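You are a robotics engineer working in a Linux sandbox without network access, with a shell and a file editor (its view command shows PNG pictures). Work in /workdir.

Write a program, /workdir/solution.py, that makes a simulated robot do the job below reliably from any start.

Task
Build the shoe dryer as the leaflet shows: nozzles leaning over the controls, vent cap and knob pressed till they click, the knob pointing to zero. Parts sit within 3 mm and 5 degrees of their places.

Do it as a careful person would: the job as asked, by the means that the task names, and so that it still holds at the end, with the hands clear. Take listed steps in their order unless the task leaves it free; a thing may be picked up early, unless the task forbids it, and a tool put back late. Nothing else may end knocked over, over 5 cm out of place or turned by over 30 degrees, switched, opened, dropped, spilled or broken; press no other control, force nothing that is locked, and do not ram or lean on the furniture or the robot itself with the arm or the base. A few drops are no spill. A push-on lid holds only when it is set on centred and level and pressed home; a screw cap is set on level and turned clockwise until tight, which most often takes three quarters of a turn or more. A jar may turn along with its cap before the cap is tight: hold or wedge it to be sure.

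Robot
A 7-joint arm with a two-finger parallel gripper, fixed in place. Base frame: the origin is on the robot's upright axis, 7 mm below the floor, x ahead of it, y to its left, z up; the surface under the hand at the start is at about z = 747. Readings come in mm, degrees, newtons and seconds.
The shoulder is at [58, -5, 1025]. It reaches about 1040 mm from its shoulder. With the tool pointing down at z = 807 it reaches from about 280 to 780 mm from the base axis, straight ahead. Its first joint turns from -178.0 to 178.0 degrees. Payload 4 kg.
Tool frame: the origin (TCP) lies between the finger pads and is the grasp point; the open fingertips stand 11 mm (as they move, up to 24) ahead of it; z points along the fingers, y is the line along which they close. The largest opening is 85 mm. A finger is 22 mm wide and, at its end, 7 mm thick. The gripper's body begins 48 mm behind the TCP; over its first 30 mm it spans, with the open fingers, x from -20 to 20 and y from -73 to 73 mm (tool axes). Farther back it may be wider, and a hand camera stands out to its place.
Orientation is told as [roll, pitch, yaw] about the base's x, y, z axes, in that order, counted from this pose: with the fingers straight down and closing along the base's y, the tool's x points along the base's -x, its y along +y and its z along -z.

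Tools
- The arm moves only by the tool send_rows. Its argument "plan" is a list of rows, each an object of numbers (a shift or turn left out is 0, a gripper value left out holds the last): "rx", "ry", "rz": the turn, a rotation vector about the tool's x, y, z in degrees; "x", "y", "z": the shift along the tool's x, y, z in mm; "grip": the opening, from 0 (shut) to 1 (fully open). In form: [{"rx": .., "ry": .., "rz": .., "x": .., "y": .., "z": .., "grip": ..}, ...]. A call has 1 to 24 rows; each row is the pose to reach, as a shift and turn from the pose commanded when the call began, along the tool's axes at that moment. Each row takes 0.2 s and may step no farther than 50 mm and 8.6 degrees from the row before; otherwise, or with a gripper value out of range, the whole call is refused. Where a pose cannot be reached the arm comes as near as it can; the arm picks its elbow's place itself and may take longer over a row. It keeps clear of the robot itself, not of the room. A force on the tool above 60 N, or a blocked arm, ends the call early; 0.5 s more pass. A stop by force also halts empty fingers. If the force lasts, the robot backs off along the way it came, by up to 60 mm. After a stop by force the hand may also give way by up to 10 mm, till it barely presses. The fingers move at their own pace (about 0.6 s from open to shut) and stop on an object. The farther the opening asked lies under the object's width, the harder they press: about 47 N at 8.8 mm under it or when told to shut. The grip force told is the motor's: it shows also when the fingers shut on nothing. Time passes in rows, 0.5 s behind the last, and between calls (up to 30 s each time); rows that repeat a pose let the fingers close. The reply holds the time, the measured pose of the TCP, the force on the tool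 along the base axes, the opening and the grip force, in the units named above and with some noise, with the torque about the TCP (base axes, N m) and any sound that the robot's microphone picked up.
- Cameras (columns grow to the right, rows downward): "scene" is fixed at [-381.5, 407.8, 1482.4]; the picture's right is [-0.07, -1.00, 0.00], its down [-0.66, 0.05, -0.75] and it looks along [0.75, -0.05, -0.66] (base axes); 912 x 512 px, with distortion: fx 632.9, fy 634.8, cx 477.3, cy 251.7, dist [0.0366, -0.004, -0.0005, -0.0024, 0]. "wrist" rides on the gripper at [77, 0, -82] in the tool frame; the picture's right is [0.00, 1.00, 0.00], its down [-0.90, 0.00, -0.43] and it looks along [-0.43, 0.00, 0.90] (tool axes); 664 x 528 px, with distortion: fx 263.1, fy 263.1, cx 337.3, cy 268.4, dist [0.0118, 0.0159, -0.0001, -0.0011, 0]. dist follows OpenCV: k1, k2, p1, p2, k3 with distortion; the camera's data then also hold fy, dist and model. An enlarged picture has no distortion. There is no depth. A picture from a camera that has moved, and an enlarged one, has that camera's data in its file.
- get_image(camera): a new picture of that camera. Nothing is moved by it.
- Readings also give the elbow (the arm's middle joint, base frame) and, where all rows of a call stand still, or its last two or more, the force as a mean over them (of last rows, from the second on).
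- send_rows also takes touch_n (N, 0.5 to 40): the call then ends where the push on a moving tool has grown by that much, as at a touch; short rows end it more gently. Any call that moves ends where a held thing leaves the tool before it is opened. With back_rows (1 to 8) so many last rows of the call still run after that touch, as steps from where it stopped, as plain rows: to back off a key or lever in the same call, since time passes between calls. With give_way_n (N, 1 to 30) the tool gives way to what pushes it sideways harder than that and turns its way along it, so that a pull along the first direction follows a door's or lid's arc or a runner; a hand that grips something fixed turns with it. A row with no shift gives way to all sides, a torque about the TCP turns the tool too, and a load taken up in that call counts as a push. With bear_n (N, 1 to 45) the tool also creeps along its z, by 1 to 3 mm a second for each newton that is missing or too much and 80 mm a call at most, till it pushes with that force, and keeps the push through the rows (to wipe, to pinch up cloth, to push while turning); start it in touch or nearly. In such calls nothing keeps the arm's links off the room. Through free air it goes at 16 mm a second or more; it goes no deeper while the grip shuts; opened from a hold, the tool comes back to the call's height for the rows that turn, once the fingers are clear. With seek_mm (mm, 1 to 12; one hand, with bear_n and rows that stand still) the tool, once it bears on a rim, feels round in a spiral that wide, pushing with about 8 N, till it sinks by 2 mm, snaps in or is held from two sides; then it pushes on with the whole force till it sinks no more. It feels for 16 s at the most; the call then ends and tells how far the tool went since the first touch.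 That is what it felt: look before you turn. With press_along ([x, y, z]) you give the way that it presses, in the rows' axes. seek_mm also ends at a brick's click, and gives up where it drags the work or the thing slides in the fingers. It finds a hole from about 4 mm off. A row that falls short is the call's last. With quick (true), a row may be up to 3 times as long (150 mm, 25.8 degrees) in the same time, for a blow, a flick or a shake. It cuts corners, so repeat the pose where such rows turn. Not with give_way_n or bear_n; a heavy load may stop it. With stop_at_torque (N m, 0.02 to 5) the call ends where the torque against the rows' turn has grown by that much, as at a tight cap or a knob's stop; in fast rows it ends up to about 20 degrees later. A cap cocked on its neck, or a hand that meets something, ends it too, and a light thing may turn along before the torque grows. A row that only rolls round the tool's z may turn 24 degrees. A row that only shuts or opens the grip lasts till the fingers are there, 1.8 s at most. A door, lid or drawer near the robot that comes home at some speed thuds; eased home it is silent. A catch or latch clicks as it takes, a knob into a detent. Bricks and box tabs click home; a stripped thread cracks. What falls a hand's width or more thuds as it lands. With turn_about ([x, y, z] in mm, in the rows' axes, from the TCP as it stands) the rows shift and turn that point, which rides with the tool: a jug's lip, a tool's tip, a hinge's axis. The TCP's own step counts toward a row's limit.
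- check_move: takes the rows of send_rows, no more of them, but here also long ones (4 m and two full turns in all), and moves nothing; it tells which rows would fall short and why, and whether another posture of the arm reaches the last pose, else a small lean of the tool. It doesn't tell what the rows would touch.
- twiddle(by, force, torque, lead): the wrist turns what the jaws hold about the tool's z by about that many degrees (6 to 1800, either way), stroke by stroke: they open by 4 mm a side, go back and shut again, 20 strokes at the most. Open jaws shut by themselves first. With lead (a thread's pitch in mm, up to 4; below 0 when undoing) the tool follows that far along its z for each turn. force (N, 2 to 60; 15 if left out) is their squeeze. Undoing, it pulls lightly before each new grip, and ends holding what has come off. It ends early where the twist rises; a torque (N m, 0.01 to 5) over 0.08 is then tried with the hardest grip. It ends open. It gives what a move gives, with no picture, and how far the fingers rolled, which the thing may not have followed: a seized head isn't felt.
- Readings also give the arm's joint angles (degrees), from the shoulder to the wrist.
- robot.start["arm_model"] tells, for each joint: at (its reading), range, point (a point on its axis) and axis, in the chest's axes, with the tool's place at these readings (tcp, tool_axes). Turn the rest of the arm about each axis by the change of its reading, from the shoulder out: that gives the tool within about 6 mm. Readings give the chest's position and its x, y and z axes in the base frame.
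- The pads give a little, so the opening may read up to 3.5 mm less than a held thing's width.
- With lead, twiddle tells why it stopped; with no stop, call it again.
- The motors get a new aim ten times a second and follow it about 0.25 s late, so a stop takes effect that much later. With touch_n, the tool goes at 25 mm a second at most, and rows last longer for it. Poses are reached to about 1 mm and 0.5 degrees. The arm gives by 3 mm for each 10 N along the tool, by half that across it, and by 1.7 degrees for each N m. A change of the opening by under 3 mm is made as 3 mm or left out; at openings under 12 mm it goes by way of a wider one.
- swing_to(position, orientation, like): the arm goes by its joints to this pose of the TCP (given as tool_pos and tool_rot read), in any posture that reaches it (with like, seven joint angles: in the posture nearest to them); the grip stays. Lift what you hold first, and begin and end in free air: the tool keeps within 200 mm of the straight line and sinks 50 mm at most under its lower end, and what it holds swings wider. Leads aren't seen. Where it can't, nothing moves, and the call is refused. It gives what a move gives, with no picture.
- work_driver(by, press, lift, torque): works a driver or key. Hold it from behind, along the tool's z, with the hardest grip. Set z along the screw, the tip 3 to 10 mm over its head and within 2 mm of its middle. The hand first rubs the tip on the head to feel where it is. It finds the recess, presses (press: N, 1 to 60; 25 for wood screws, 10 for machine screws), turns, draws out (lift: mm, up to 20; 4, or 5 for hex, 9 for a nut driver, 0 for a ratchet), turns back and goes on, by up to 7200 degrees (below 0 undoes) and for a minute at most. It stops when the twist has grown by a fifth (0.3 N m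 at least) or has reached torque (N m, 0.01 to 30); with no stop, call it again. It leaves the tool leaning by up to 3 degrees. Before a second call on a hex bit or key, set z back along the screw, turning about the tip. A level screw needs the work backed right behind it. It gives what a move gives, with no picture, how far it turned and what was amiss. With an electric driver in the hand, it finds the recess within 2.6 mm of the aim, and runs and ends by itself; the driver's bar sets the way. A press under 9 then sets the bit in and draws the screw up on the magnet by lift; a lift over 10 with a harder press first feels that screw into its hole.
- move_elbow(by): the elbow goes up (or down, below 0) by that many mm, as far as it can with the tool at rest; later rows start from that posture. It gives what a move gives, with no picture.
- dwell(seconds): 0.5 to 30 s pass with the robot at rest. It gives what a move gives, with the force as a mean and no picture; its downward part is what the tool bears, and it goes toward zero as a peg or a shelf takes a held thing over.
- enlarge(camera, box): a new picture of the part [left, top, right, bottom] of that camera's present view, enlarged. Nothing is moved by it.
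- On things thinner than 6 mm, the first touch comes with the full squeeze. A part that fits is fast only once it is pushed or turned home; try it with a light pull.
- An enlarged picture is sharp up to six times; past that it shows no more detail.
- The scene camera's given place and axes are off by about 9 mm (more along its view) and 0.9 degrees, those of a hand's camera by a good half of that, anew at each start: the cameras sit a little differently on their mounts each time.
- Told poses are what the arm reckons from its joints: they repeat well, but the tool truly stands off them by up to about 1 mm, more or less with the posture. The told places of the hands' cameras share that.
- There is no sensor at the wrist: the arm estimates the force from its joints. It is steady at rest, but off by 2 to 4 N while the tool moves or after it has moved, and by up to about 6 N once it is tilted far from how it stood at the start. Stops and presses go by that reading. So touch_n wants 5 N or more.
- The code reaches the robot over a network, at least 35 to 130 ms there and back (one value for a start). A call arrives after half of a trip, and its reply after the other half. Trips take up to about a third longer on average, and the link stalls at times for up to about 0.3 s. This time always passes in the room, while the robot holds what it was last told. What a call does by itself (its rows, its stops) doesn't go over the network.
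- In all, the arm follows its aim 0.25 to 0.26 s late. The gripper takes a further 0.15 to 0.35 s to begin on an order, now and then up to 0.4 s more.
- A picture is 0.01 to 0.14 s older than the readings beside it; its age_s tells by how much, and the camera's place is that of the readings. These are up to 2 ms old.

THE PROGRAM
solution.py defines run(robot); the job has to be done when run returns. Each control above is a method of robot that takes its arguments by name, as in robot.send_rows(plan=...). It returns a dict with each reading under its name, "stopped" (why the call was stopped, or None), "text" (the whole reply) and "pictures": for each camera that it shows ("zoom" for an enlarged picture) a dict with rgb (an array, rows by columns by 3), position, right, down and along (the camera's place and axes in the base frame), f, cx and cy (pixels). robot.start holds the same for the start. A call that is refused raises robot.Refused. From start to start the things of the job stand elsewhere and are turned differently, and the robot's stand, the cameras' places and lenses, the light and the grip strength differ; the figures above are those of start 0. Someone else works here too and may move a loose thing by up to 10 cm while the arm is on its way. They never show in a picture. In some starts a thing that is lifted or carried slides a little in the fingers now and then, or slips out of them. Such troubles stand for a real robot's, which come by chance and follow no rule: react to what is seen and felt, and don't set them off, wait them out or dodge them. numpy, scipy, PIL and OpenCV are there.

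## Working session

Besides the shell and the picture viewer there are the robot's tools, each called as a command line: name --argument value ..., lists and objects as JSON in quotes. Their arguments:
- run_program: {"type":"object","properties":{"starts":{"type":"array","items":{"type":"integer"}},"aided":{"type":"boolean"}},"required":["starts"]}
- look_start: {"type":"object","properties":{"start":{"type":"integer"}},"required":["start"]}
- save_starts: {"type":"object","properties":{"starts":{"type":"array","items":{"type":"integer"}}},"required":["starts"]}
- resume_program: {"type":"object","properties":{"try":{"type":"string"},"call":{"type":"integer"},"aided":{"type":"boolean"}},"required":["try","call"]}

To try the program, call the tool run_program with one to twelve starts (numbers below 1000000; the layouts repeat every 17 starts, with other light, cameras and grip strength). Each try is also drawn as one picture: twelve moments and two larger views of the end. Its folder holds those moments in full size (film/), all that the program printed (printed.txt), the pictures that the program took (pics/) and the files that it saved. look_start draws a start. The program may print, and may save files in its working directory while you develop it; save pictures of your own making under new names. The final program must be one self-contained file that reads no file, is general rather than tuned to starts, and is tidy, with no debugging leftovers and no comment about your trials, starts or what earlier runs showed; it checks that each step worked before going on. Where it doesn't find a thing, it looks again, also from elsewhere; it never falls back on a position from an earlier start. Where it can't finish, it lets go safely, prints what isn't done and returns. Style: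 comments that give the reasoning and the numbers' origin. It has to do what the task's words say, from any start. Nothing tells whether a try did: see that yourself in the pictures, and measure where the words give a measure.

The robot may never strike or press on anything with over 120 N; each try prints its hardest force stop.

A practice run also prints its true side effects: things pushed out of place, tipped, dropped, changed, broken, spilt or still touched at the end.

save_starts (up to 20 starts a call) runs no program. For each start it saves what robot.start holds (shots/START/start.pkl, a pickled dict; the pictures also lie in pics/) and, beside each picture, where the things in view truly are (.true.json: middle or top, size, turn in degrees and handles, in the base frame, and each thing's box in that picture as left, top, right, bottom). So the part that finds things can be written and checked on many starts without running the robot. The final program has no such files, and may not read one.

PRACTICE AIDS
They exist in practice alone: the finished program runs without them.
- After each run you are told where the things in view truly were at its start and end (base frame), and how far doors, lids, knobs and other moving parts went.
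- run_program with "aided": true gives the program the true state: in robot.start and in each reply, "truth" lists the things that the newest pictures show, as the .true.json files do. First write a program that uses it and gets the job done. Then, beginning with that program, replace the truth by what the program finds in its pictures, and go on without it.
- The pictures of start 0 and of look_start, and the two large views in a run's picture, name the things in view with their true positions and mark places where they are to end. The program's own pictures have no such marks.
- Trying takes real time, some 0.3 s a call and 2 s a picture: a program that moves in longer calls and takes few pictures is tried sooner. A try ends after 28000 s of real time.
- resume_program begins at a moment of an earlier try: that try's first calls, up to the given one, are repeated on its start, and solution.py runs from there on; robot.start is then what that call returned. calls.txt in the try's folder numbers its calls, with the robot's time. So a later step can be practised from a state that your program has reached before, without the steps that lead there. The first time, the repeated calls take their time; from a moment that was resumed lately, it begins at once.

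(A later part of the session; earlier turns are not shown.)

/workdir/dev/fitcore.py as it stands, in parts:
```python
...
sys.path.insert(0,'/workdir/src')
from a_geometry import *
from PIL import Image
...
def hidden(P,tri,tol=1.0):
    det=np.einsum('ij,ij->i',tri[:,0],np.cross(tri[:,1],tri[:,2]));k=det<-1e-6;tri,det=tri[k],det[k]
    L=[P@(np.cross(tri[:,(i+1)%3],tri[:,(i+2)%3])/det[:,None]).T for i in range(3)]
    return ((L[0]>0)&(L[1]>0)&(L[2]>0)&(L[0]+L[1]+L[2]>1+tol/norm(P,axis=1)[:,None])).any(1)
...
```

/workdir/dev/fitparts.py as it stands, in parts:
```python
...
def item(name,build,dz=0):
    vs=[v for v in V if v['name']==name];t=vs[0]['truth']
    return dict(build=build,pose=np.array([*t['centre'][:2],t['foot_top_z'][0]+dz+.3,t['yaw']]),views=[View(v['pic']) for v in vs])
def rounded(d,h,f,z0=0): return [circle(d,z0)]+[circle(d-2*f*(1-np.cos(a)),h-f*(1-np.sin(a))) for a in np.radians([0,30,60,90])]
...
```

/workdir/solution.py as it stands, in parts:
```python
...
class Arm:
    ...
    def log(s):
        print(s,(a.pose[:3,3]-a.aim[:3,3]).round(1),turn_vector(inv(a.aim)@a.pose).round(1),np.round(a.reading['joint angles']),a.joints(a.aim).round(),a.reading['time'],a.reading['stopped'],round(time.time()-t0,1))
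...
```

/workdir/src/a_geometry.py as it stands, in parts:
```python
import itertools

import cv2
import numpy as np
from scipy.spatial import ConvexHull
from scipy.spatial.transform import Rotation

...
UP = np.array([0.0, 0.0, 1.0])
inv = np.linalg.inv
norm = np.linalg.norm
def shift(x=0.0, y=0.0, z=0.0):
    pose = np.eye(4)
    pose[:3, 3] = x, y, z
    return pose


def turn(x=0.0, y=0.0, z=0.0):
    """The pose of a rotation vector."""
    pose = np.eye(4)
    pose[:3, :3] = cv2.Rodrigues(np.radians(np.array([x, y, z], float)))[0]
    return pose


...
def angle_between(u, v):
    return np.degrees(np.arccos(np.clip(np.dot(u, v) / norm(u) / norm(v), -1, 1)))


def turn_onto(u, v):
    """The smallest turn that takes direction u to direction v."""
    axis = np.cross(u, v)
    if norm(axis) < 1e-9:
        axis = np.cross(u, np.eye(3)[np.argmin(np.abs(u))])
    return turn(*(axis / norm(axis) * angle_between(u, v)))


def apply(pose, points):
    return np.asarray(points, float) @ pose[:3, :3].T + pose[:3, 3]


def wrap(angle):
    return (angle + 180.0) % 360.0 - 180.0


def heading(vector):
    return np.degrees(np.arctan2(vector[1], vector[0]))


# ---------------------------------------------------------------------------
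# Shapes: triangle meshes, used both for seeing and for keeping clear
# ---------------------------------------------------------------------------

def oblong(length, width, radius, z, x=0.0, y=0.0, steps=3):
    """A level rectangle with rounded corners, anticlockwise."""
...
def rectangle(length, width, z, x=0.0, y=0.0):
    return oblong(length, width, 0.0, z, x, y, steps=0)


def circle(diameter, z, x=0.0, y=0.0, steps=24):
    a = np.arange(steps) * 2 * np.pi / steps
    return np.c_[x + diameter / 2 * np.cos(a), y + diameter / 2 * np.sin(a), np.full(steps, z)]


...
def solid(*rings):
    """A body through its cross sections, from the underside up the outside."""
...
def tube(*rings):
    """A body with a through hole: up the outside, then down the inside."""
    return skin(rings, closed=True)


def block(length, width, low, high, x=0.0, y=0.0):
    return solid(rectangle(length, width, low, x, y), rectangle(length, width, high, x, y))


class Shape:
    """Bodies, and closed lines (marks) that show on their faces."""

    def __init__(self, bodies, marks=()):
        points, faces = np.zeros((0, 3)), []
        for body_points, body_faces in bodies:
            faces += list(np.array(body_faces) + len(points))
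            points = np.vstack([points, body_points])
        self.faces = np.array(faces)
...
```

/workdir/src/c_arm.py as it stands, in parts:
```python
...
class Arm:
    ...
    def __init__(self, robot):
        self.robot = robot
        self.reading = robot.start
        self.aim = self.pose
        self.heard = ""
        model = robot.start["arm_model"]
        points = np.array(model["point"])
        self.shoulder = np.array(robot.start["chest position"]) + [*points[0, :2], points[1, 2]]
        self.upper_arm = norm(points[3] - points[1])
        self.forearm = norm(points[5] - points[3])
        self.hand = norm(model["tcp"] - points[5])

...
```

View /workdir/pics/m.png

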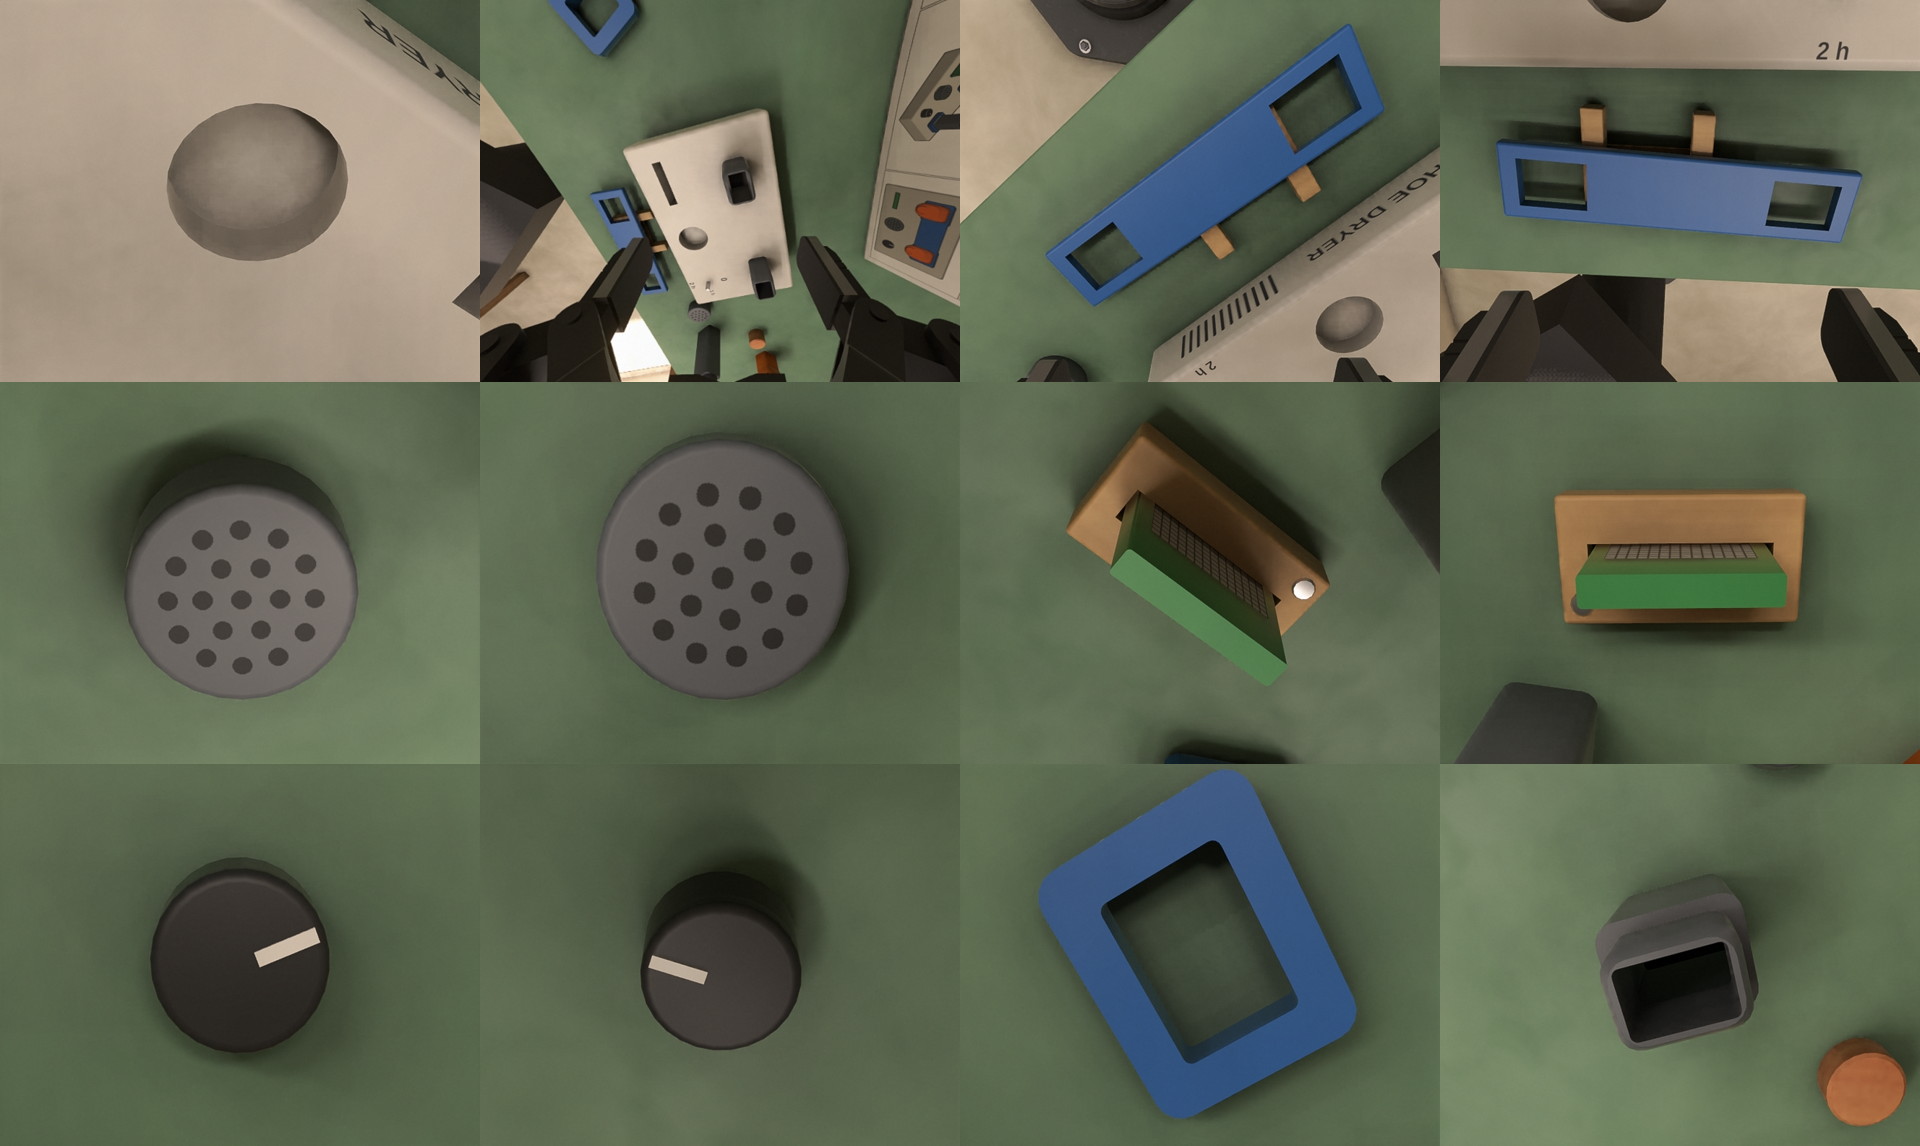

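```bash
cd /workdir && cp src/a_geometry.py dev/a_geometry_old.py && sed -i "s#from a_geometry import#from a_geometry_old import#" dev/fitcore.py && mv src/c_arm.py dev/c_arm_old.py && python - <<'E'
s=open('src/a_geometry.py').read()
s=s.replace("from scipy.spatial import ConvexHull\n","from scipy.spatial import ConvexHull, cKDTree\n")
s=s.replace("import itertools\n","import itertools\nfrom functools import cached_property, lru_cache\n")
s=s.replace('''def wrap(angle):''','''def about(point, motion):
    """The motion, with its turn made about the point."""
    return shift(*point) @ motion @ shift(*-np.asarray(point))


def wrap(angle):''')
s=s.replace('''def heading(vector):
    return np.degrees(np.arctan2(vector[1], vector[0]))
''','''def heading(vector):
    return np.degrees(np.arctan2(vector[1], vector[0]))


def lattice(xs, ys, zs):
    return np.stack(np.meshgrid(xs, ys, zs, indexing="ij"), axis=-1).reshape(-1, 3).astype(float)
''')
s=s.replace('''class Shape:''','''def placed(pose, body):
    return apply(pose, body[0]), body[1]


def fillet(radius):
    """A quarter round from a wall to the top, as pairs of (inset, depth under the top)."""
    return [(radius * (1 - np.cos(a)), radius * (1 - np.sin(a))) for a in np.radians([0, 30, 60, 90])]


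def cushion(length, width, low, high, radius):
    """The cross sections of a block with all edges rounded."""
    def ring(inset, z):
        return oblong(length - 2 * inset, width - 2 * inset, radius + 0.1 - inset, z)

    return ([ring(inset, low + depth) for inset, depth in fillet(radius)[::-1]]
            + [ring(inset, high - depth) for inset, depth in fillet(radius)])


def button(diameter, height, radius):
    """A cylinder with its top edge rounded."""
    return solid(circle(diameter, 0),
                 *[circle(diameter - 2 * inset, height - depth) for inset, depth in fillet(radius)])


class Shape:''')
s=s.rstrip('\n')+'''

    @cached_property
    def cloud(self):
        """Points all over the surface, one to a cube of 2 mm, in mixed order."""
        points = []
        for corners in self.points[self.faces]:
            lengths = norm(np.roll(corners, 1, axis=0) - np.roll(corners, -1, axis=0), axis=1)
            apex, b, c = corners[np.argsort(lengths)]
            across = np.linspace(b, c, int(lengths.min() / 2) + 2)
            points.append(np.linspace(apex, across, int(lengths.max() / 2) + 2).reshape(-1, 3))
        points = np.vstack(points)
        first = np.unique(np.round(points / 2) @ [1, 1e3, 1e6], return_index=True)[1]
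        return np.random.default_rng(0).permutation(points[first])

    @cached_property
    def halo(self):
        """Points a little off the surface; farther off for big things, which are sought coarsely."""
        gap = 3 + self.radius / 12
        points = np.random.default_rng(0).uniform(self.low - 2 * gap, self.high + 2 * gap, (6000, 3))
        distance = cKDTree(self.cloud).query(points, distance_upper_bound=1.6 * gap)[0]
        return points[np.isfinite(distance) & (distance > 0.6 * gap)][:400]
'''
open('src/a_geometry.py','w').write(s)
E
cat > src/b_things.py <<'E'


# ---------------------------------------------------------------------------
# The kit. Sizes were measured by fitting these shapes to enlarged pictures.
# A thing's origin is the middle of its foot.
# ---------------------------------------------------------------------------

def spigot(foot, top, x=0.0, y=0.0):
    """The cross sections of the chamfered hollow end that the base and the ducts share."""
    sections = [(36, 26, 6, foot), (36, 26, 6, top - 3), (32.5, 22.5, 6, top),
                (29, 19, 2, top), (29, 19, 2, foot)]
    return [oblong(*section, x, y) for section in sections]


class Kind:
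    """A sort of thing.

    turns: in how many turns about its upright it is the same; flips: also upside down.
    pinches: where the pads may take it, as (point, direction of closing, width).
    """

    def __init__(self, name, colour, shape, turns=1, flips=False, pinches=(), clicks=False):
        self.name, self.colour, self.shape = name, colour, shape
        self.turns, self.flips, self.pinches, self.clicks = turns, flips, pinches, clicks
        sides = [np.eye(4), about(shape.middle, turn(x=180))] if flips else [np.eye(4)]
        self.symmetries = [turn(z=360 * k / turns) @ side for k in range(turns) for side in sides]

    @cached_property
    def rests(self):
        """The poses in which it can lie on level ground, the upright one first."""
        hull = ConvexHull(self.shape.points)
        centre = self.shape.cloud.mean(0)
        downs = [-UP]
        for corners, plane in zip(hull.points[hull.simplices], hull.equations):
            # It stays on a facet if the plumb line from its centre goes through that.
            turning = np.cross(corners - centre, np.roll(corners, 1, axis=0) - centre) @ plane[:3]
            stable = turning.min() * turning.max() >= 0
            if stable and all(angle_between(same[:3, :3] @ plane[:3], down) > 20
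                              for down in downs for same in self.symmetries):
                downs.append(plane[:3])
        poses = [turn_onto(down, -UP) for down in downs]
        return [shift(*-apply(pose, self.shape.middle)[:2], -apply(pose, self.shape.points)[:, 2].min())
                @ pose for pose in poses]


class Thing:
    def __init__(self, kind, pose):
        self.kind, self.shape, self.pose = kind, kind.shape, pose

    @property
    def middle(self):
        return apply(self.pose, self.shape.middle)

    @property
    def points(self):
        return apply(self.pose, self.shape.points)


def across(z, length, width):
    return [((0, 0, z), 0, length), ((0, 0, z), 90, width)]


def all_round(z, diameter):
    return [((0, 0, z), direction, diameter) for direction in range(0, 180, 15)]


DECK = 52.0                     # the base's top over the table
SPIGOTS = [(-70, 32), (70, 32)]
SLOT, WELL, SHAFT = (-78, -46), (0, -40), (80, -44)

BASE = Kind("dryer base", "pale", Shape(
    [solid(*cushion(250, 150, 2.5, DECK, 5)),
     solid(*[circle(d, z, *SHAFT, steps=12) for d, z in [(6, DECK), (6, 62.5), (4, 64)]]),
     *[tube(*spigot(DECK, 88, *at)) for at in SPIGOTS]],
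    [rectangle(51.5, 9.5, DECK, *SLOT), circle(37, DECK, *WELL)]))
LEAFLET = Kind("leaflet", "printed", Shape([placed(turn(x=-28), block(420, 3, 0, 299))]))
HOLDER = Kind("filter holder", "wood", Shape(
    [block(70, 36, 0, 15.5)], [rectangle(52.5, 10, 15.5)]), turns=2)
REST = Kind("bridge rest", "wood", Shape(
    [block(10, 80, 0, 12, x=-25), block(10, 80, 0, 12, x=25), block(40, 20, 0, 5)]), turns=2)

FILTER = Kind("air filter", "green", Shape(
    [solid(oblong(50, 8, 1, 0), oblong(50, 8, 1, 48))],
    [apply(turn(x=90), rectangle(40, 26, face, y=17)) for face in (-4.1, 4.1)]),
    turns=2, pinches=across(41, 50, 8))
PUCK = Kind("cedar puck", "wood", Shape(
    [solid(circle(31, 0), circle(34, 1.5), circle(34, 20.5), circle(31, 22))]),
    turns=12, flips=True, pinches=all_round(18, 34) + all_round(4, 34))
CAP = Kind("vent cap", "dark", Shape([button(44, 16.5, 1.3)], [circle(36, 0)]),
           turns=12, pinches=all_round(9, 44), clicks=True)
KNOB = Kind("timer knob", "dark", Shape(
    [button(30, 18, 1.5)], [rectangle(2.6, 10.7, 18.7, y=8.25), circle(7.5, 0)]),
    turns=12, pinches=all_round(10, 30), clicks=True)
COLLAR = Kind("drip collar", "blue", Shape(
    [tube(oblong(52, 42, 6, 0), oblong(58, 48, 6, 4), oblong(58, 48, 6, 14),
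          oblong(37.5, 27.5, 2, 14), oblong(37.5, 27.5, 2, 0))]),
    turns=2, pinches=across(9, 58, 48))
DUCT = Kind("air duct", "dark", Shape(
    [tube(oblong(43.5, 33.5, 6, 0), oblong(43.5, 33.5, 6, 75), *spigot(75, 105),
          oblong(37.5, 27.5, 2, 0))]),
    turns=2, pinches=across(58, 43.5, 33.5))
BRIDGE = Kind("duct bridge", "blue", Shape(
    [solid(*cushion(197.5, 44, 0, 8, 1.5))],
    [rectangle(37.5, 27.5, z, x) for x in (-70, 70) for z in (0, 8)]),
    turns=2, flips=True, pinches=[((x, 0, 4), 90, 44) for x in range(-24, 25, 6)])
NOZZLE = Kind("nozzle", "orange", Shape(
    [solid(*[oblong(length, width, radius, z, y=y) for length, width, radius, z, y in [
        (43.5, 33.5, 6, 0, 0), (43.5, 33.5, 6, 25.5, 0), (46, 42, 11, 36.5, -3),
        (46, 48, 15.5, 50, -9), (38, 40, 15.5, 64, -17), (22, 22, 10.9, 72, -24)]])],
    [oblong(37.5, 27.5, 2, 0)]),
    pinches=[((0, -6, 43), 0, 46)])
E
cat > src/c_hand.py <<'E'


# ---------------------------------------------------------------------------
# The hand, in the tool frame
# ---------------------------------------------------------------------------

OPENING = 85.0
CAMERA = shift(77, 0, -82) @ turn(y=-25.5) @ turn(z=90)


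def fingertip(width):
    """How far the tips stand ahead of the TCP: they swing on links of 57.5 mm,
    from 11 mm when open to 24 mm when shut."""
    return np.sqrt(57.5 ** 2 - (width / 2 - 5.6) ** 2) - 33.0


def box(x, y, z):
    """A box from its three spans, as (pose of its middle, half sizes)."""
    spans = np.array([x, y, z], float)
    return shift(*spans.mean(1)), np.abs(spans[:, 1] - spans[:, 0]) / 2


def link(start, end, half_x, half_thick):
    """A box round a finger link whose pivots lie at these (y, z)."""
    (y0, z0), (y1, z1) = start, end
    pose = shift(0, (y0 + y1) / 2, (z0 + z1) / 2) @ turn(x=heading([y1 - y0, z1 - z0]))
    return pose, np.array([half_x, np.hypot(y1 - y0, z1 - z0) / 2 + 6, half_thick])


def finger_boxes(width):
    """The pads and their linkages, measured in pictures of the hand."""
    tip, gap = fingertip(width), width / 2
    swing = np.arccos((gap - 5.6) / 57.5) - 0.99
    boxes = []
    for s in (1, -1):
        crank = (s * (30.6 + 31.7 * np.cos(swing)), -83.5 + 31.7 * np.sin(swing))
        inner, outer = (s * (gap + 7.6), tip - 44.5), (s * (gap + 25.6), tip - 51)
        boxes += [box((-11, 11), (s * gap, s * (gap + 7)), (tip - 37.5, tip)),
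                  box((-8, 8), (s * (gap + 7), s * (gap + 13)), (tip - 38, tip - 3)),
                  link((s * 13.2, -77.5), inner, 19.5, 6),
                  link(inner, outer, 14, 9),
                  link(crank, outer, 14, 6)]
    return boxes


BODY_BOXES = [box((-20, 20), (-58, 58), (-92, -64)),                    # palm and cranks
              box((-39, 39), (-42, 42), (-135, -88)),                   # motor housing
              box((-58, -30), (-18, 18), (-113, -73)),                  # plug box
              (CAMERA @ shift(z=-14), np.array([14.0, 14.0, 14.0])),    # camera
              box((35, 75), (-7, 7), (-122, -95)),                      # its bracket
              box((35, 82), (-47, 47), (-165, -133)),                   # the wrist's sensor head
              box((-43, 43), (-43, 43), (-355, -135))]                  # wrist


def finger_triangles(width):
    """What the fingers hide from the camera, with 1.5 mm to spare."""
    triangles = []
    for pose, half in finger_boxes(width) + BODY_BOXES[:1]:
        x, y, z = half + 1.5
        points, faces = placed(pose, block(2 * x, 2 * y, -z, z))
        triangles.append(points[faces])
    return np.vstack(triangles)
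E
cat > src/d_sight.py <<'E'


# ---------------------------------------------------------------------------
# Seeing: colours tell roughly where a thing is, its edges tell exactly
# ---------------------------------------------------------------------------

def chroma(rgb):
    """Log red and log blue over green, which shade hardly changes."""
    tone = np.log(np.asarray(rgb, np.float32) + 8)
    return tone[..., [0, 2]] - tone[..., [1]]


class Eye:
    """What is learnt about a camera: how it sits on its mount, and its colour cast."""

    def __init__(self, picture):
        self.error = np.eye(4)
        tints = chroma(picture["rgb"]).reshape(-1, 2)
        self.cast = np.median(tints[(tints < [-0.06, -0.1]).all(1)], axis=0) - TINTS["table"][0]


# The chroma of each colour, read from pictures of the kit.
TINTS = {"table": [(-0.17, -0.28)],
         "grey": [(0.03, -0.1)],
         "green": [(-0.55, -0.58)],
         "blue": [(-0.42, 0.3)],
         "wood": [(0.22, -0.38), (0.4, -0.43)],
         "orange": [(0.65, -0.85)]}


class View:
    """One picture, with the camera's pose and the triangles of the fingers in it."""

    def __init__(self, picture, eye, fingers=np.zeros((0, 3, 3))):
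        self.eye, self.fingers = eye, fingers
        self.told = shift(*picture["position"])
        axes = np.c_[picture["right"], picture["down"], picture["along"]]
        self.told[:3, :3] = Rotation.from_matrix(axes).as_matrix()
        self.focus = np.array([picture["f"], picture.get("fy", picture["f"])])
        self.centre = np.array([picture["cx"], picture["cy"]])
        self.rgb = np.asarray(picture["rgb"], np.uint8)
        if "dist" in picture:
            lens = np.vstack([np.c_[np.diag(self.focus), self.centre], UP])
            self.rgb = cv2.undistort(self.rgb, lens, np.array(picture["dist"], float))
        self.size = np.array(self.rgb.shape[1::-1])

    @property
    def pose(self):
        return self.told @ self.eye.error

    @cached_property
    def tone(self):
        """Log brightness, so that an edge is as strong in shade as in light."""
        return cv2.GaussianBlur(np.log(self.rgb.astype(np.float32) + 20), (0, 0), 0.8)

    @cached_property
    def grain(self):
        return np.median(norm(self.tone[::4, 2:] - self.tone[::4, :-2], axis=2))

    @cached_property
    def colours(self):
        """A mask for each colour."""
        rgb = cv2.GaussianBlur(self.rgb, (0, 0), 0.8)
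        tint, light = chroma(rgb) - self.eye.cast, rgb[..., 1]
        nearest = np.argmin([np.min([norm(tint - np.float32(t), axis=2) for t in tints], axis=0)
                             for tints in TINTS.values()], axis=0)
        masks = {name: nearest == k for k, name in enumerate(TINTS)}
        # The exposure adapts, so pale and dark are told against the table.
        level = np.median(light[masks["table"]] if masks["table"].any() else light)
        masks["dark"] = (masks["grey"] & (light < level)) | (masks["table"] & (light < 0.4 * level))
        masks["pale"] = masks["grey"] & (light > 0.7 * level)
        masks["printed"] = ~masks["table"]
        return masks

    def local(self, points):
        return apply(inv(self.pose), points)

    def pixels(self, local):
        return local[..., :2] / np.maximum(local[..., 2:], 1.0) * self.focus + self.centre

    def votes(self, colour, known):
        """Per pixel: 1 for the colour, -1 for another, 0 where something known may show."""
        votes = self.colours[colour].astype(np.int8) * 2 - 1
        for points in [*self.fingers, *(np.vstack([t.points, apply(t.pose, t.shape.cloud[:2000])])
                                        for t in known)]:
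            local = self.local(points)
            corners = self.pixels(local[local[:, 2] > 5]).astype(np.int32)
            if len(corners) > 2:
                outline = cv2.convexHull(corners)
                cv2.fillConvexPoly(votes, outline, 0)
                cv2.polylines(votes, [outline], True, 0, 2)
        votes[[0, -1]] = votes[:, [0, -1]] = 0
        return votes

    def read(self, image, local):
        columns, rows = np.moveaxis(np.clip(self.pixels(local) + 0.5, 0, self.size - 1).astype(int), -1, 0)
        return image[rows, columns]


def hidden(points, triangles):
    """Which points lie over 1 mm behind one of the triangles, seen from the origin."""
    volume = np.einsum("ij,ij->i", triangles[:, 0], np.cross(triangles[:, 1], triangles[:, 2]))
    triangles, volume = triangles[volume < -1e-6], volume[volume < -1e-6, None]
    a, b, c = (points @ (np.cross(triangles[:, i - 2], triangles[:, i - 1]) / volume).T for i in range(3))
    return ((a > 0) & (b > 0) & (c > 0) & (a + b + c > 1 + 1 / norm(points, axis=1)[:, None])).any(1)


def likeness(thing, views, votes, shifts):
    """For each shift of the thing: how well its colour fills its outline and ends there
    (1 at best), and in how many views that could be judged."""
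    total, seen = np.zeros(len(shifts)), np.zeros(len(shifts))
    for view, vote in zip(views, votes):
        pose = inv(view.pose) @ thing.pose
        moves = (shifts @ view.pose[:3, :3])[:, None]
        within = view.read(vote, apply(pose, thing.shape.cloud[:70]) + moves)
        if not within.any():
            continue
        halo = apply(pose, thing.shape.halo)
        halo = halo[~hidden(10 * halo, apply(pose, thing.shape.points)[thing.shape.faces])][:70]
        beside = view.read(vote, halo + moves)
        shown = np.abs(within).mean(1)
        total += (within > 0).mean(1) - shown * (beside > 0).sum(1) / (np.abs(beside).sum(1) + 1)
        seen += shown
    return total / (seen + 0.1), seen


def edge_points(thing, view, others):
    """Points, 5 pixels apart, on the edges of the thing that the view should show,
    in the camera's frame, and the directions across these edges in the picture."""
    shape, pose = thing.shape, inv(view.pose) @ thing.pose
    corners = apply(pose, shape.points)
    facing = np.einsum("ij,ij->i", shape.normals @ pose[:3, :3].T, corners[shape.faces[:, 0]]) < 0
    one, other = facing[shape.sides].T
    ends = corners[shape.edges[(one != other) | (shape.creased & one) | shape.marked]]
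    ends = ends[ends[..., 2].min(1) > 20]
    along = view.pixels(ends[:, 1]) - view.pixels(ends[:, 0])
    lengths = norm(along, axis=1) + 1e-9
    marks = np.arange(2.5, lengths.sum(), 5.0)
    k = np.searchsorted(np.cumsum(lengths), marks)
    share = ((np.cumsum(lengths)[k] - marks) / lengths[k])[:, None]
    points = ends[k, 0] * share + ends[k, 1] * (1 - share)
    normals = along[k, ::-1] * [1, -1] / lengths[k, None]
    keep = (np.abs(view.pixels(points) - view.size / 2) < view.size / 2 - 7).all(1)
    middle = apply(pose, shape.middle)
    for triangles in [view.fingers] + [t.points[t.shape.faces] for t in others if t is thing
                                       or overlap(middle, shape.radius, view.local(t.middle), t.shape.radius)]:
        keep[keep] = ~hidden(points[keep], view.local(triangles))
    return points[keep], normals[keep]


def overlap(middle, radius, other_middle, other_radius):
    """Whether two balls may cover each other, seen from the origin."""
    spread = np.arcsin(np.minimum([radius / norm(middle), other_radius / norm(other_middle)], 1)).sum()
    return angle_between(middle, other_middle) < np.degrees(spread)


def nearest_edges(view, points, normals, reach):
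    """How far (mm) along its normal each point finds an edge, and how clear that is (0 to 1)."""
    scale = view.focus[0] / points[:, 2]
    reach = np.maximum(reach * scale, 2.5)[:, None]
    steps = np.arange(-int(reach.max()) - 3, int(reach.max()) + 4)
    lines = view.pixels(points)[:, None] + normals[:, None] * steps[:, None]
    sideways = (normals[:, ::-1] * [1, -1])[:, None]
    profile = np.mean([cv2.remap(view.tone, (lines + k * sideways).astype(np.float32), None,
                                 cv2.INTER_LINEAR, borderMode=cv2.BORDER_REPLICATE)
                       for k in (-1.7, 0, 1.7)], axis=0)
    slope = norm(profile[:, 2:] - profile[:, :-2], axis=2)
    before, here, after = slope[:, :-2], slope[:, 1:-1], slope[:, 2:]
    peak = (here > before) & (here >= after) & (here > max(0.04, 2 * view.grain))
    offset = steps[2:-2] + peak * 0.5 * (before - after) / np.minimum(before - 2 * here + after, -1e-9)
    clear = (peak & (np.abs(offset) < reach)) * np.sqrt(np.minimum(here / 0.3, 1))
    best = np.arange(len(points)), np.argmax(clear * np.exp(-2 * (offset / reach) ** 2), axis=1)
    return offset[best] / scale, clear[best]


# How far a first guess may be off: shifts along, then turns about, three axes.
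LEVEL = (20, 20, 10, 0.05, 0.05, 20)        # stands level at some height
STANDING = (20, 20, 0.3, 0.05, 0.05, 20)    # stands on the table
FREE = (20, 20, 20, 20, 20, 20)
MOUNT = (6, 6, 8, 0.6, 0.6, 0.6)            # a camera on its mount, as specified


def fit(group, views, others, slack, reach, axes=np.eye(3), calibrate=False):
    """Moves the things of the group as one, till their edges lie on those in the views.

    Edges are first sought within reach (mm), then ever nearer. With calibrate, the
    camera's seat on its mount is fitted too. Returns how many edge points found an
    edge where it should be, and how many were looked for.
    """
    eye, moved = views[0].eye, np.zeros(12)
    stiffness = np.diag(np.r_[slack, np.multiply(MOUNT, 1 if calibrate else 1e-6)] ** -2.0)
    while True:
        middle, found = group[0].middle, []
        for view, thing in itertools.product(views, group):
            points, normals = edge_points(thing, view, [*group, *others])
            if len(points):
                # A point's shift along this direction is what moves it across its edge.
                across_edge = np.c_[normals, -np.sum(normals * points[:, :2], axis=1) / points[:, 2]]
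                to_axes = view.pose[:3, :3].T @ axes
                lever = np.radians(np.cross(points - view.local(middle), across_edge))
                effect = np.c_[across_edge @ to_axes, lever @ to_axes,
                               -across_edge, -np.radians(np.cross(points, across_edge))]
                pixel = np.maximum(points[:, 2] / view.focus[0], 0.5)
                found.append((effect, *nearest_edges(view, points, normals, reach), pixel))
        if not found:
            return 0, 1
        effect, offset, clear, pixel = map(np.concatenate, zip(*found))
        step = np.zeros(12)
        for _ in range(6):
            miss = (offset - effect @ step) / np.maximum(reach / 4, pixel / 2)
            weighted = effect.T * (clear / (1 + miss ** 2) * (0.5 / pixel) ** 2)
            step = np.linalg.solve(weighted @ effect + stiffness, weighted @ offset - stiffness @ moved)
        moved += step
        for thing in group:
            thing.pose = about(middle, shift(*axes @ step[:3]) @ turn(*axes @ step[3:6])) @ thing.pose
        eye.error = eye.error @ shift(*step[6:9]) @ turn(*step[9:])
        if reach < 0.9:
            return np.sum((clear > 0) & (np.abs(offset - effect @ step) < pixel)), len(offset)
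        reach *= 0.72
E
cat > dev/mod.py <<'E'
import glob,pickle,json,time,sys
from PIL import Image
def load_src(upto='z'):
    g={}
    for f in sorted(glob.glob('/workdir/src/*.py')):
        if f.split('/')[-1][0]<=upto: exec(compile(open(f).read(),f,'exec'),g)
    return g
G=load_src();globals().update({k:v for k,v in G.items() if not k.startswith('__')})
KINDS={k.name:k for k in G.values() if isinstance(k,Kind)}
def load(path):
    d=json.load(open(path[:-4]+'.json'));d['rgb']=np.array(Image.open(path).convert('RGB'));return d
def true_thing(t):
    k=KINDS[t['name']];R=turn(z=t['yaw']);c=np.array(t['centre'])-apply(R,k.shape.middle);c[2]=t['foot_top_z'][0]
    return Thing(k,shift(*c)@R)
def wview(pic,eye,width=85):
    v=View(pic,eye);v.fingers=apply(v.told@inv(CAMERA),finger_triangles(width));return v
def draw(v,things,others=(),fingers=False,r=8):
    im=v.rgb.copy()
    if fingers:
        m=v.votes('table',[])==0;im[m]=im[m]*.7+np.array([0,60,70])
    for t in things:
        p,n=edge_points(t,v,[*things,*others])
        for q in v.pixels(p): cv2.circle(im,tuple(int(x) for x in np.round(q*8)),r,(255,0,255),-1,cv2.LINE_AA,3)
    return im
def sheet(ims,cols=3,sc=1.,out='/workdir/pics/m.png'):
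    ims=[cv2.resize(i,(int(664*sc),int(528*sc)),interpolation=cv2.INTER_AREA) for i in ims]
    while len(ims)%cols: ims.append(ims[0]*0)
    Image.fromarray(np.vstack([np.hstack(ims[i:i+cols]) for i in range(0,len(ims),cols)])).save(out)
PAL=dict(table=(40,90,40),grey=(128,128,128),green=(0,255,0),blue=(0,0,255),wood=(200,160,90),orange=(255,80,0),pale=(255,255,255),dark=(0,0,0))
def classes(v):
    im=v.rgb*0
    for k,c in PAL.items(): im[v.colours[k]]=c
    im[v.colours['pale']&v.colours['dark']]=(150,150,150)
    return im
E
cat > dev/t1.py <<'E'
from mod import *
ims=[]
for s in (1,4,5,6,11,13):
    d=pickle.load(open(f'/workdir/runs/006_start{s}/views.pkl','rb'))
    eye=Eye(d['start']['pictures']['wrist']);v=wview(d['views'][1]['pic'],eye)
    print(s,eye.cast,v.grain)
    ims+=[draw(v,[],fingers=True),classes(v)]
sheet(ims,4,.74)
for k in KINDS.values():
    t=time.time();print(k.name,len(k.shape.cloud),len(k.shape.halo),len(k.shape.faces),[np.round(r[2,:3],2).tolist() for r in k.rests] if k.pinches else '',round(time.time()-t,2))
E
cd dev && python t1.py
```

```text
1 [ 0.01475946 -0.0147998 ] 0.020424273
4 [-0.00934132 -0.01849291] 0.014379822
5 [-0.01048859 -0.02338097] 0.011732148
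6 [-0.0601774   0.05685642] 0.016872069
11 [ 0.01584951 -0.00768206] 0.019092713
13 [ 0.00888102 -0.00571129] 0.02082504
dryer base 32255 400 640  0.05
leaflet 70178 400 12  0.19
filter holder 2162 400 12  0.01
bridge rest 2340 400 36  0.01
air filter 1538 400 60 [[0.0, 0.0, 1.0], [1.0, 0.0, 0.0], [0.0, 1.0, -0.0], [-0.0, 0.0, -1.0]] 0.01
cedar puck 1066 400 188 [[0.0, 0.0, 1.0], [-0.61, 0.79, -0.0]] 0.03
vent cap 1382 400 236 [[0.0, 0.0, 1.0], [0.79, 0.61, 0.0], [-0.0, 0.0, -1.0]] 0.03
timer knob 802 400 236 [[0.0, 0.0, 1.0], [0.11, -0.81, -0.58], [0.0, 0.04, -1.0], [0.61, 0.79, -0.0]] 0.03
drip collar 1927 400 160 [[0.0, 0.0, 1.0], [0.0, -1.0, 0.0], [1.0, 0.0, 0.0], [-0.0, 0.0, -1.0]] 0.02
air duct 6671 400 256 [[0.0, 0.0, 1.0], [0.0, 1.0, 0.0], [1.0, 0.0, 0.0], [-0.0, 0.0, -1.0]] 0.02
duct bridge 5274 400 252 [[0.0, 0.0, 1.0], [-1.0, 0.0, 0.0], [0.0, 1.0, 0.0]] 0.02
nozzle 3420 400 188 [[0.0, 0.0, 1.0], [-1.0, 0.0, 0.03], [0.7, 0.7, 0.16], [1.0, 0.0, 0.03], [0.0, -0.98, -0.22], [-0.7, 0.7, 0.16], [0.0, -0.76, -0.65], [0.0, 0.95, 0.31], [0.55, -0.55, -0.63], [0.68, -0.68, -0.29], [-0.71, -0.71, -0.04], [-0.55, -0.55, -0.63]] 0.02
```

View /workdir/pics/m.png

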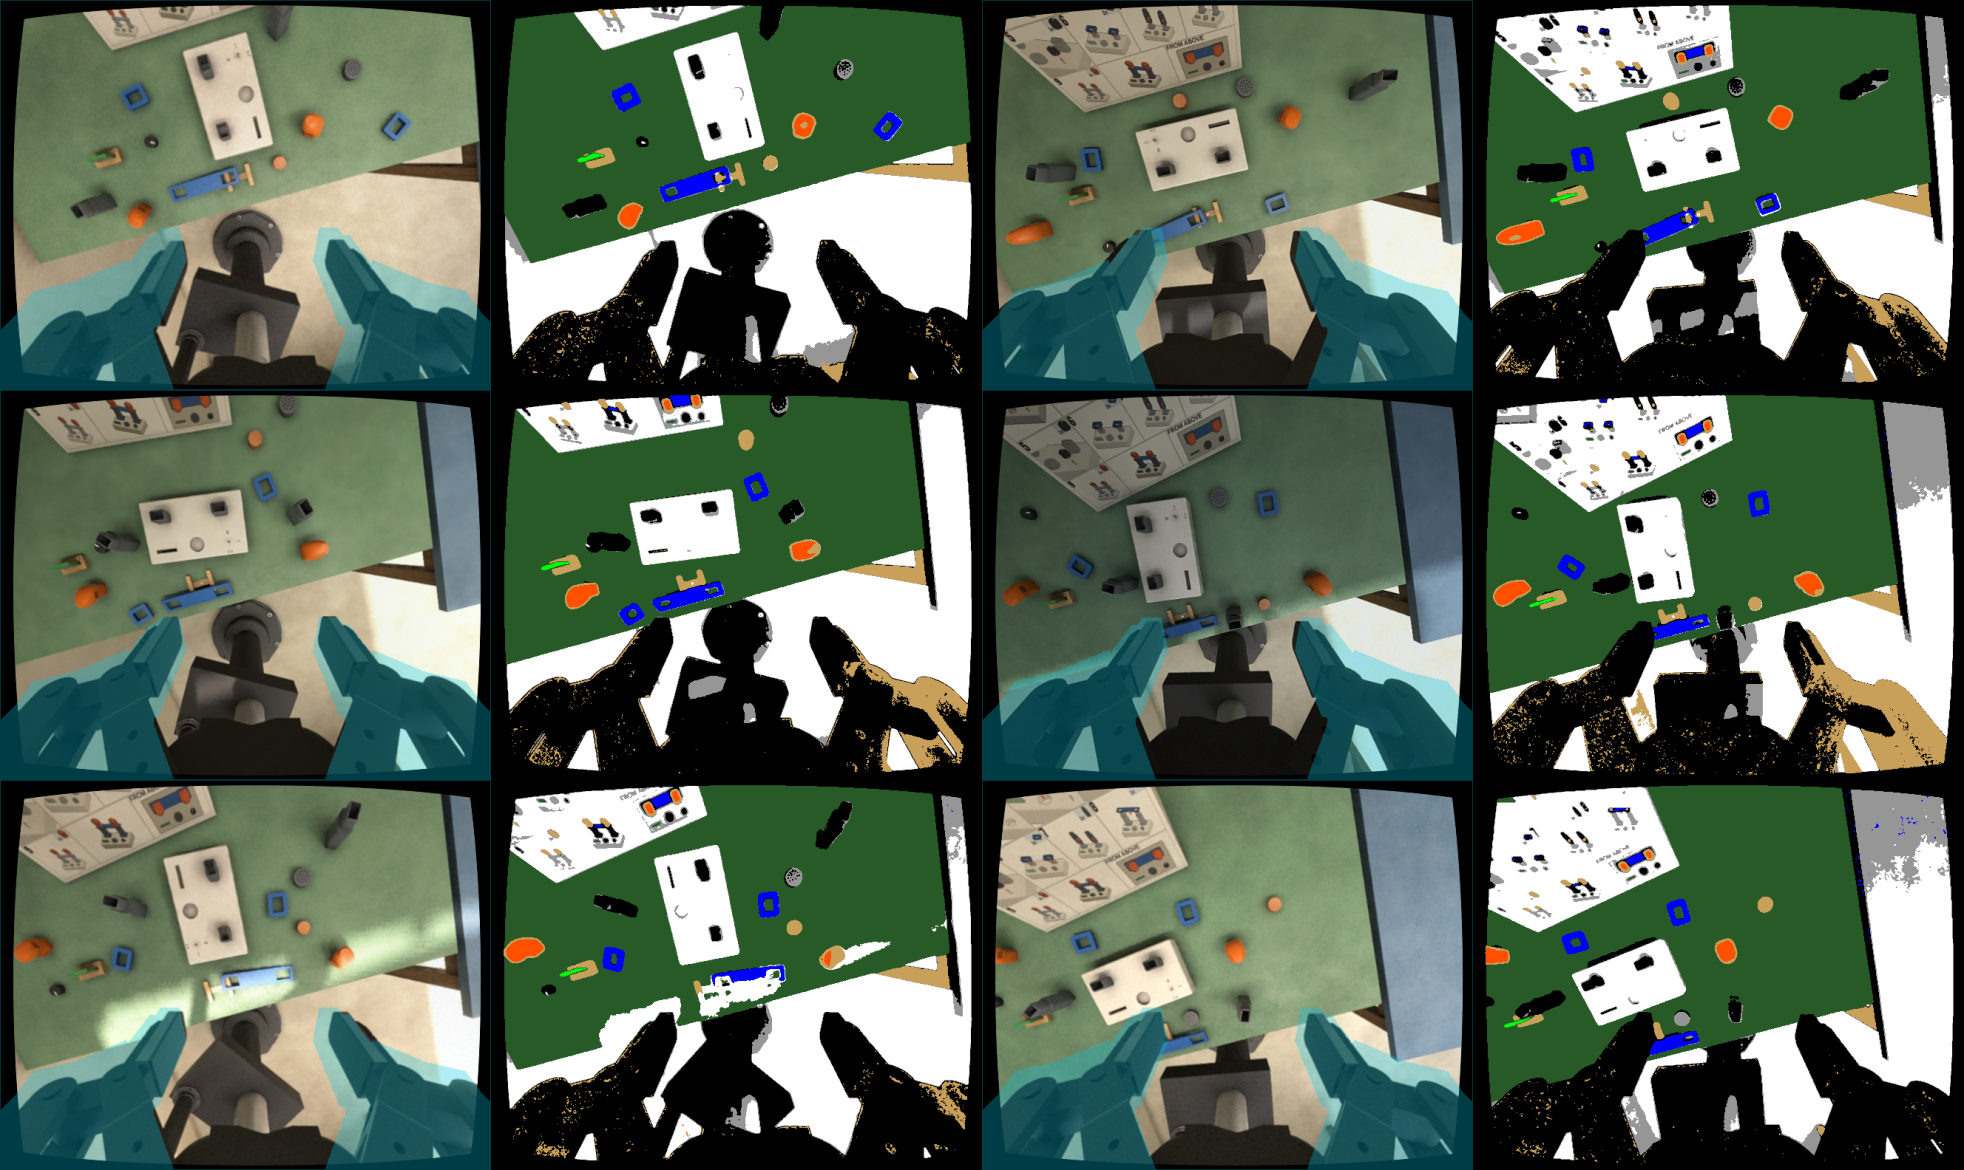

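```bash
cd /workdir/dev && cat > t2.py <<'E'
from mod import *
d=pickle.load(open(f'/workdir/runs/006_start11/views.pkl','rb'))
for j in (1,2):
  im=cv2.GaussianBlur(np.array(d['views'][j]['pic']['rgb']),(0,0),1).reshape(-1,3).astype(float)
  m=(im[:,1]>im[:,0])&(im[:,1]>im[:,2]+5)
  for lo in range(40,256,20):
    k=m&(im[:,1]>=lo)&(im[:,1]<lo+20)
    if k.sum()<5: continue
    c=np.median(im[k],0);o=[]
    for a in (0,.3,.6):
        t=np.log(c+8)-a*np.log(1-(c/262)**3);o.append((t[[0,2]]-t[1]).round(2))
    print(lo,k.sum(),c,*o)
p=np.array(d['views'][1]['pic']['rgb']);q=np.array(d['start']['pictures']['wrist']['rgb'])
sheet([cv2.resize(p[150:370,230:510],(664,528),interpolation=cv2.INTER_CUBIC),q],2)
for s in range(17):
    st=pickle.load(open(f'/workdir/shots/{s}/start.pkl','rb'));print(s,[ (Eye(st['pictures'][c]).cast).round(2) for c in ('wrist','scene')])
E
python t2.py
```

```text
40 877 [48. 52. 41.] [-0.07 -0.2 ] [-0.07 -0.2 ] [-0.07 -0.2 ]
60 2125 [63. 72. 54.] [-0.12 -0.25] [-0.12 -0.26] [-0.12 -0.26]
80 8566 [80. 93. 68.] [-0.14 -0.28] [-0.14 -0.29] [-0.15 -0.3 ]
100 44025 [ 96. 114.  82.] [-0.16 -0.3 ] [-0.17 -0.32] [-0.18 -0.34]
120 47251 [109. 129.  94.] [-0.16 -0.3 ] [-0.17 -0.32] [-0.19 -0.34]
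140 21973 [125. 144. 108.] [-0.13 -0.27] [-0.15 -0.3 ] [-0.17 -0.34]
160 3589 [149. 169. 130.] [-0.12 -0.25] [-0.15 -0.3 ] [-0.19 -0.36]
180 3169 [168. 190. 147.] [-0.12 -0.24] [-0.17 -0.33] [-0.22 -0.42]
200 3395 [186. 209. 162.] [-0.11 -0.24] [-0.19 -0.38] [-0.27 -0.51]
220 4382 [210. 231. 184.] [-0.09 -0.22] [-0.22 -0.44] [-0.35 -0.66]
240 6835 [236. 248. 212.] [-0.05 -0.15] [-0.22 -0.49] [-0.39 -0.83]
40 1003 [46. 52. 38.] [-0.11 -0.27] [-0.11 -0.27] [-0.11 -0.27]
60 2887 [62. 71. 53.] [-0.12 -0.26] [-0.12 -0.26] [-0.13 -0.27]
80 11399 [81. 95. 69.] [-0.15 -0.29] [-0.15 -0.3 ] [-0.16 -0.31]
100 61756 [ 94. 112.  80.] [-0.16 -0.31] [-0.17 -0.33] [-0.18 -0.34]
120 30263 [106. 126.  92.] [-0.16 -0.29] [-0.18 -0.31] [-0.19 -0.34]
140 14965 [123. 144. 107.] [-0.15 -0.28] [-0.17 -0.31] [-0.19 -0.35]
160 2625 [149. 168. 129.] [-0.11 -0.25] [-0.15 -0.3 ] [-0.18 -0.36]
180 2328 [168. 190. 146.] [-0.12 -0.25] [-0.17 -0.34] [-0.22 -0.43]
200 2680 [187. 210. 162.] [-0.11 -0.25] [-0.19 -0.38] [-0.27 -0.52]
220 3661 [209. 231. 182.] [-0.1  -0.23] [-0.23 -0.45] [-0.37 -0.68]
240 8092 [236. 249. 212.] [-0.05 -0.16] [-0.24 -0.52] [-0.44 -0.88]
0 [array([ 0.05, -0.02]), array([-0.  , -0.01])]
1 [array([ 0.01, -0.01]), array([ 0., -0.])]
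2 [array([-0.05,  0.06]), array([-0.03,  0.06])]
3 [array([ 0.01, -0.02]), array([ 0.02, -0.05])]
4 [array([-0.01, -0.02]), array([ 0.01, -0.03])]
5 [array([-0.01, -0.02]), array([-0.02, -0.01])]
6 [array([-0.06,  0.06]), array([-0.05,  0.04])]
7 [array([ 0.01, -0.  ]), array([-0.01, -0.01])]
8 [array([0.01, 0.  ]), array([-0.03,  0.03])]
9 [array([ 0.01, -0.01]), array([-0.01,  0.01])]
10 [array([ 0.03, -0.01]), array([ 0.04, -0.02])]
11 [array([ 0.02, -0.01]), array([ 0.01, -0.02])]
12 [array([-0.01, -0.04]), array([ 0.01, -0.05])]
13 [array([ 0.01, -0.01]), array([ 0.  , -0.04])]
14 [array([-0.02, -0.02]), array([ 0.  , -0.04])]
15 [array([ 0.02, -0.  ]), array([ 0.01, -0.01])]
16 [array([0.03, 0.  ]), array([ 0.02, -0.01])]
```

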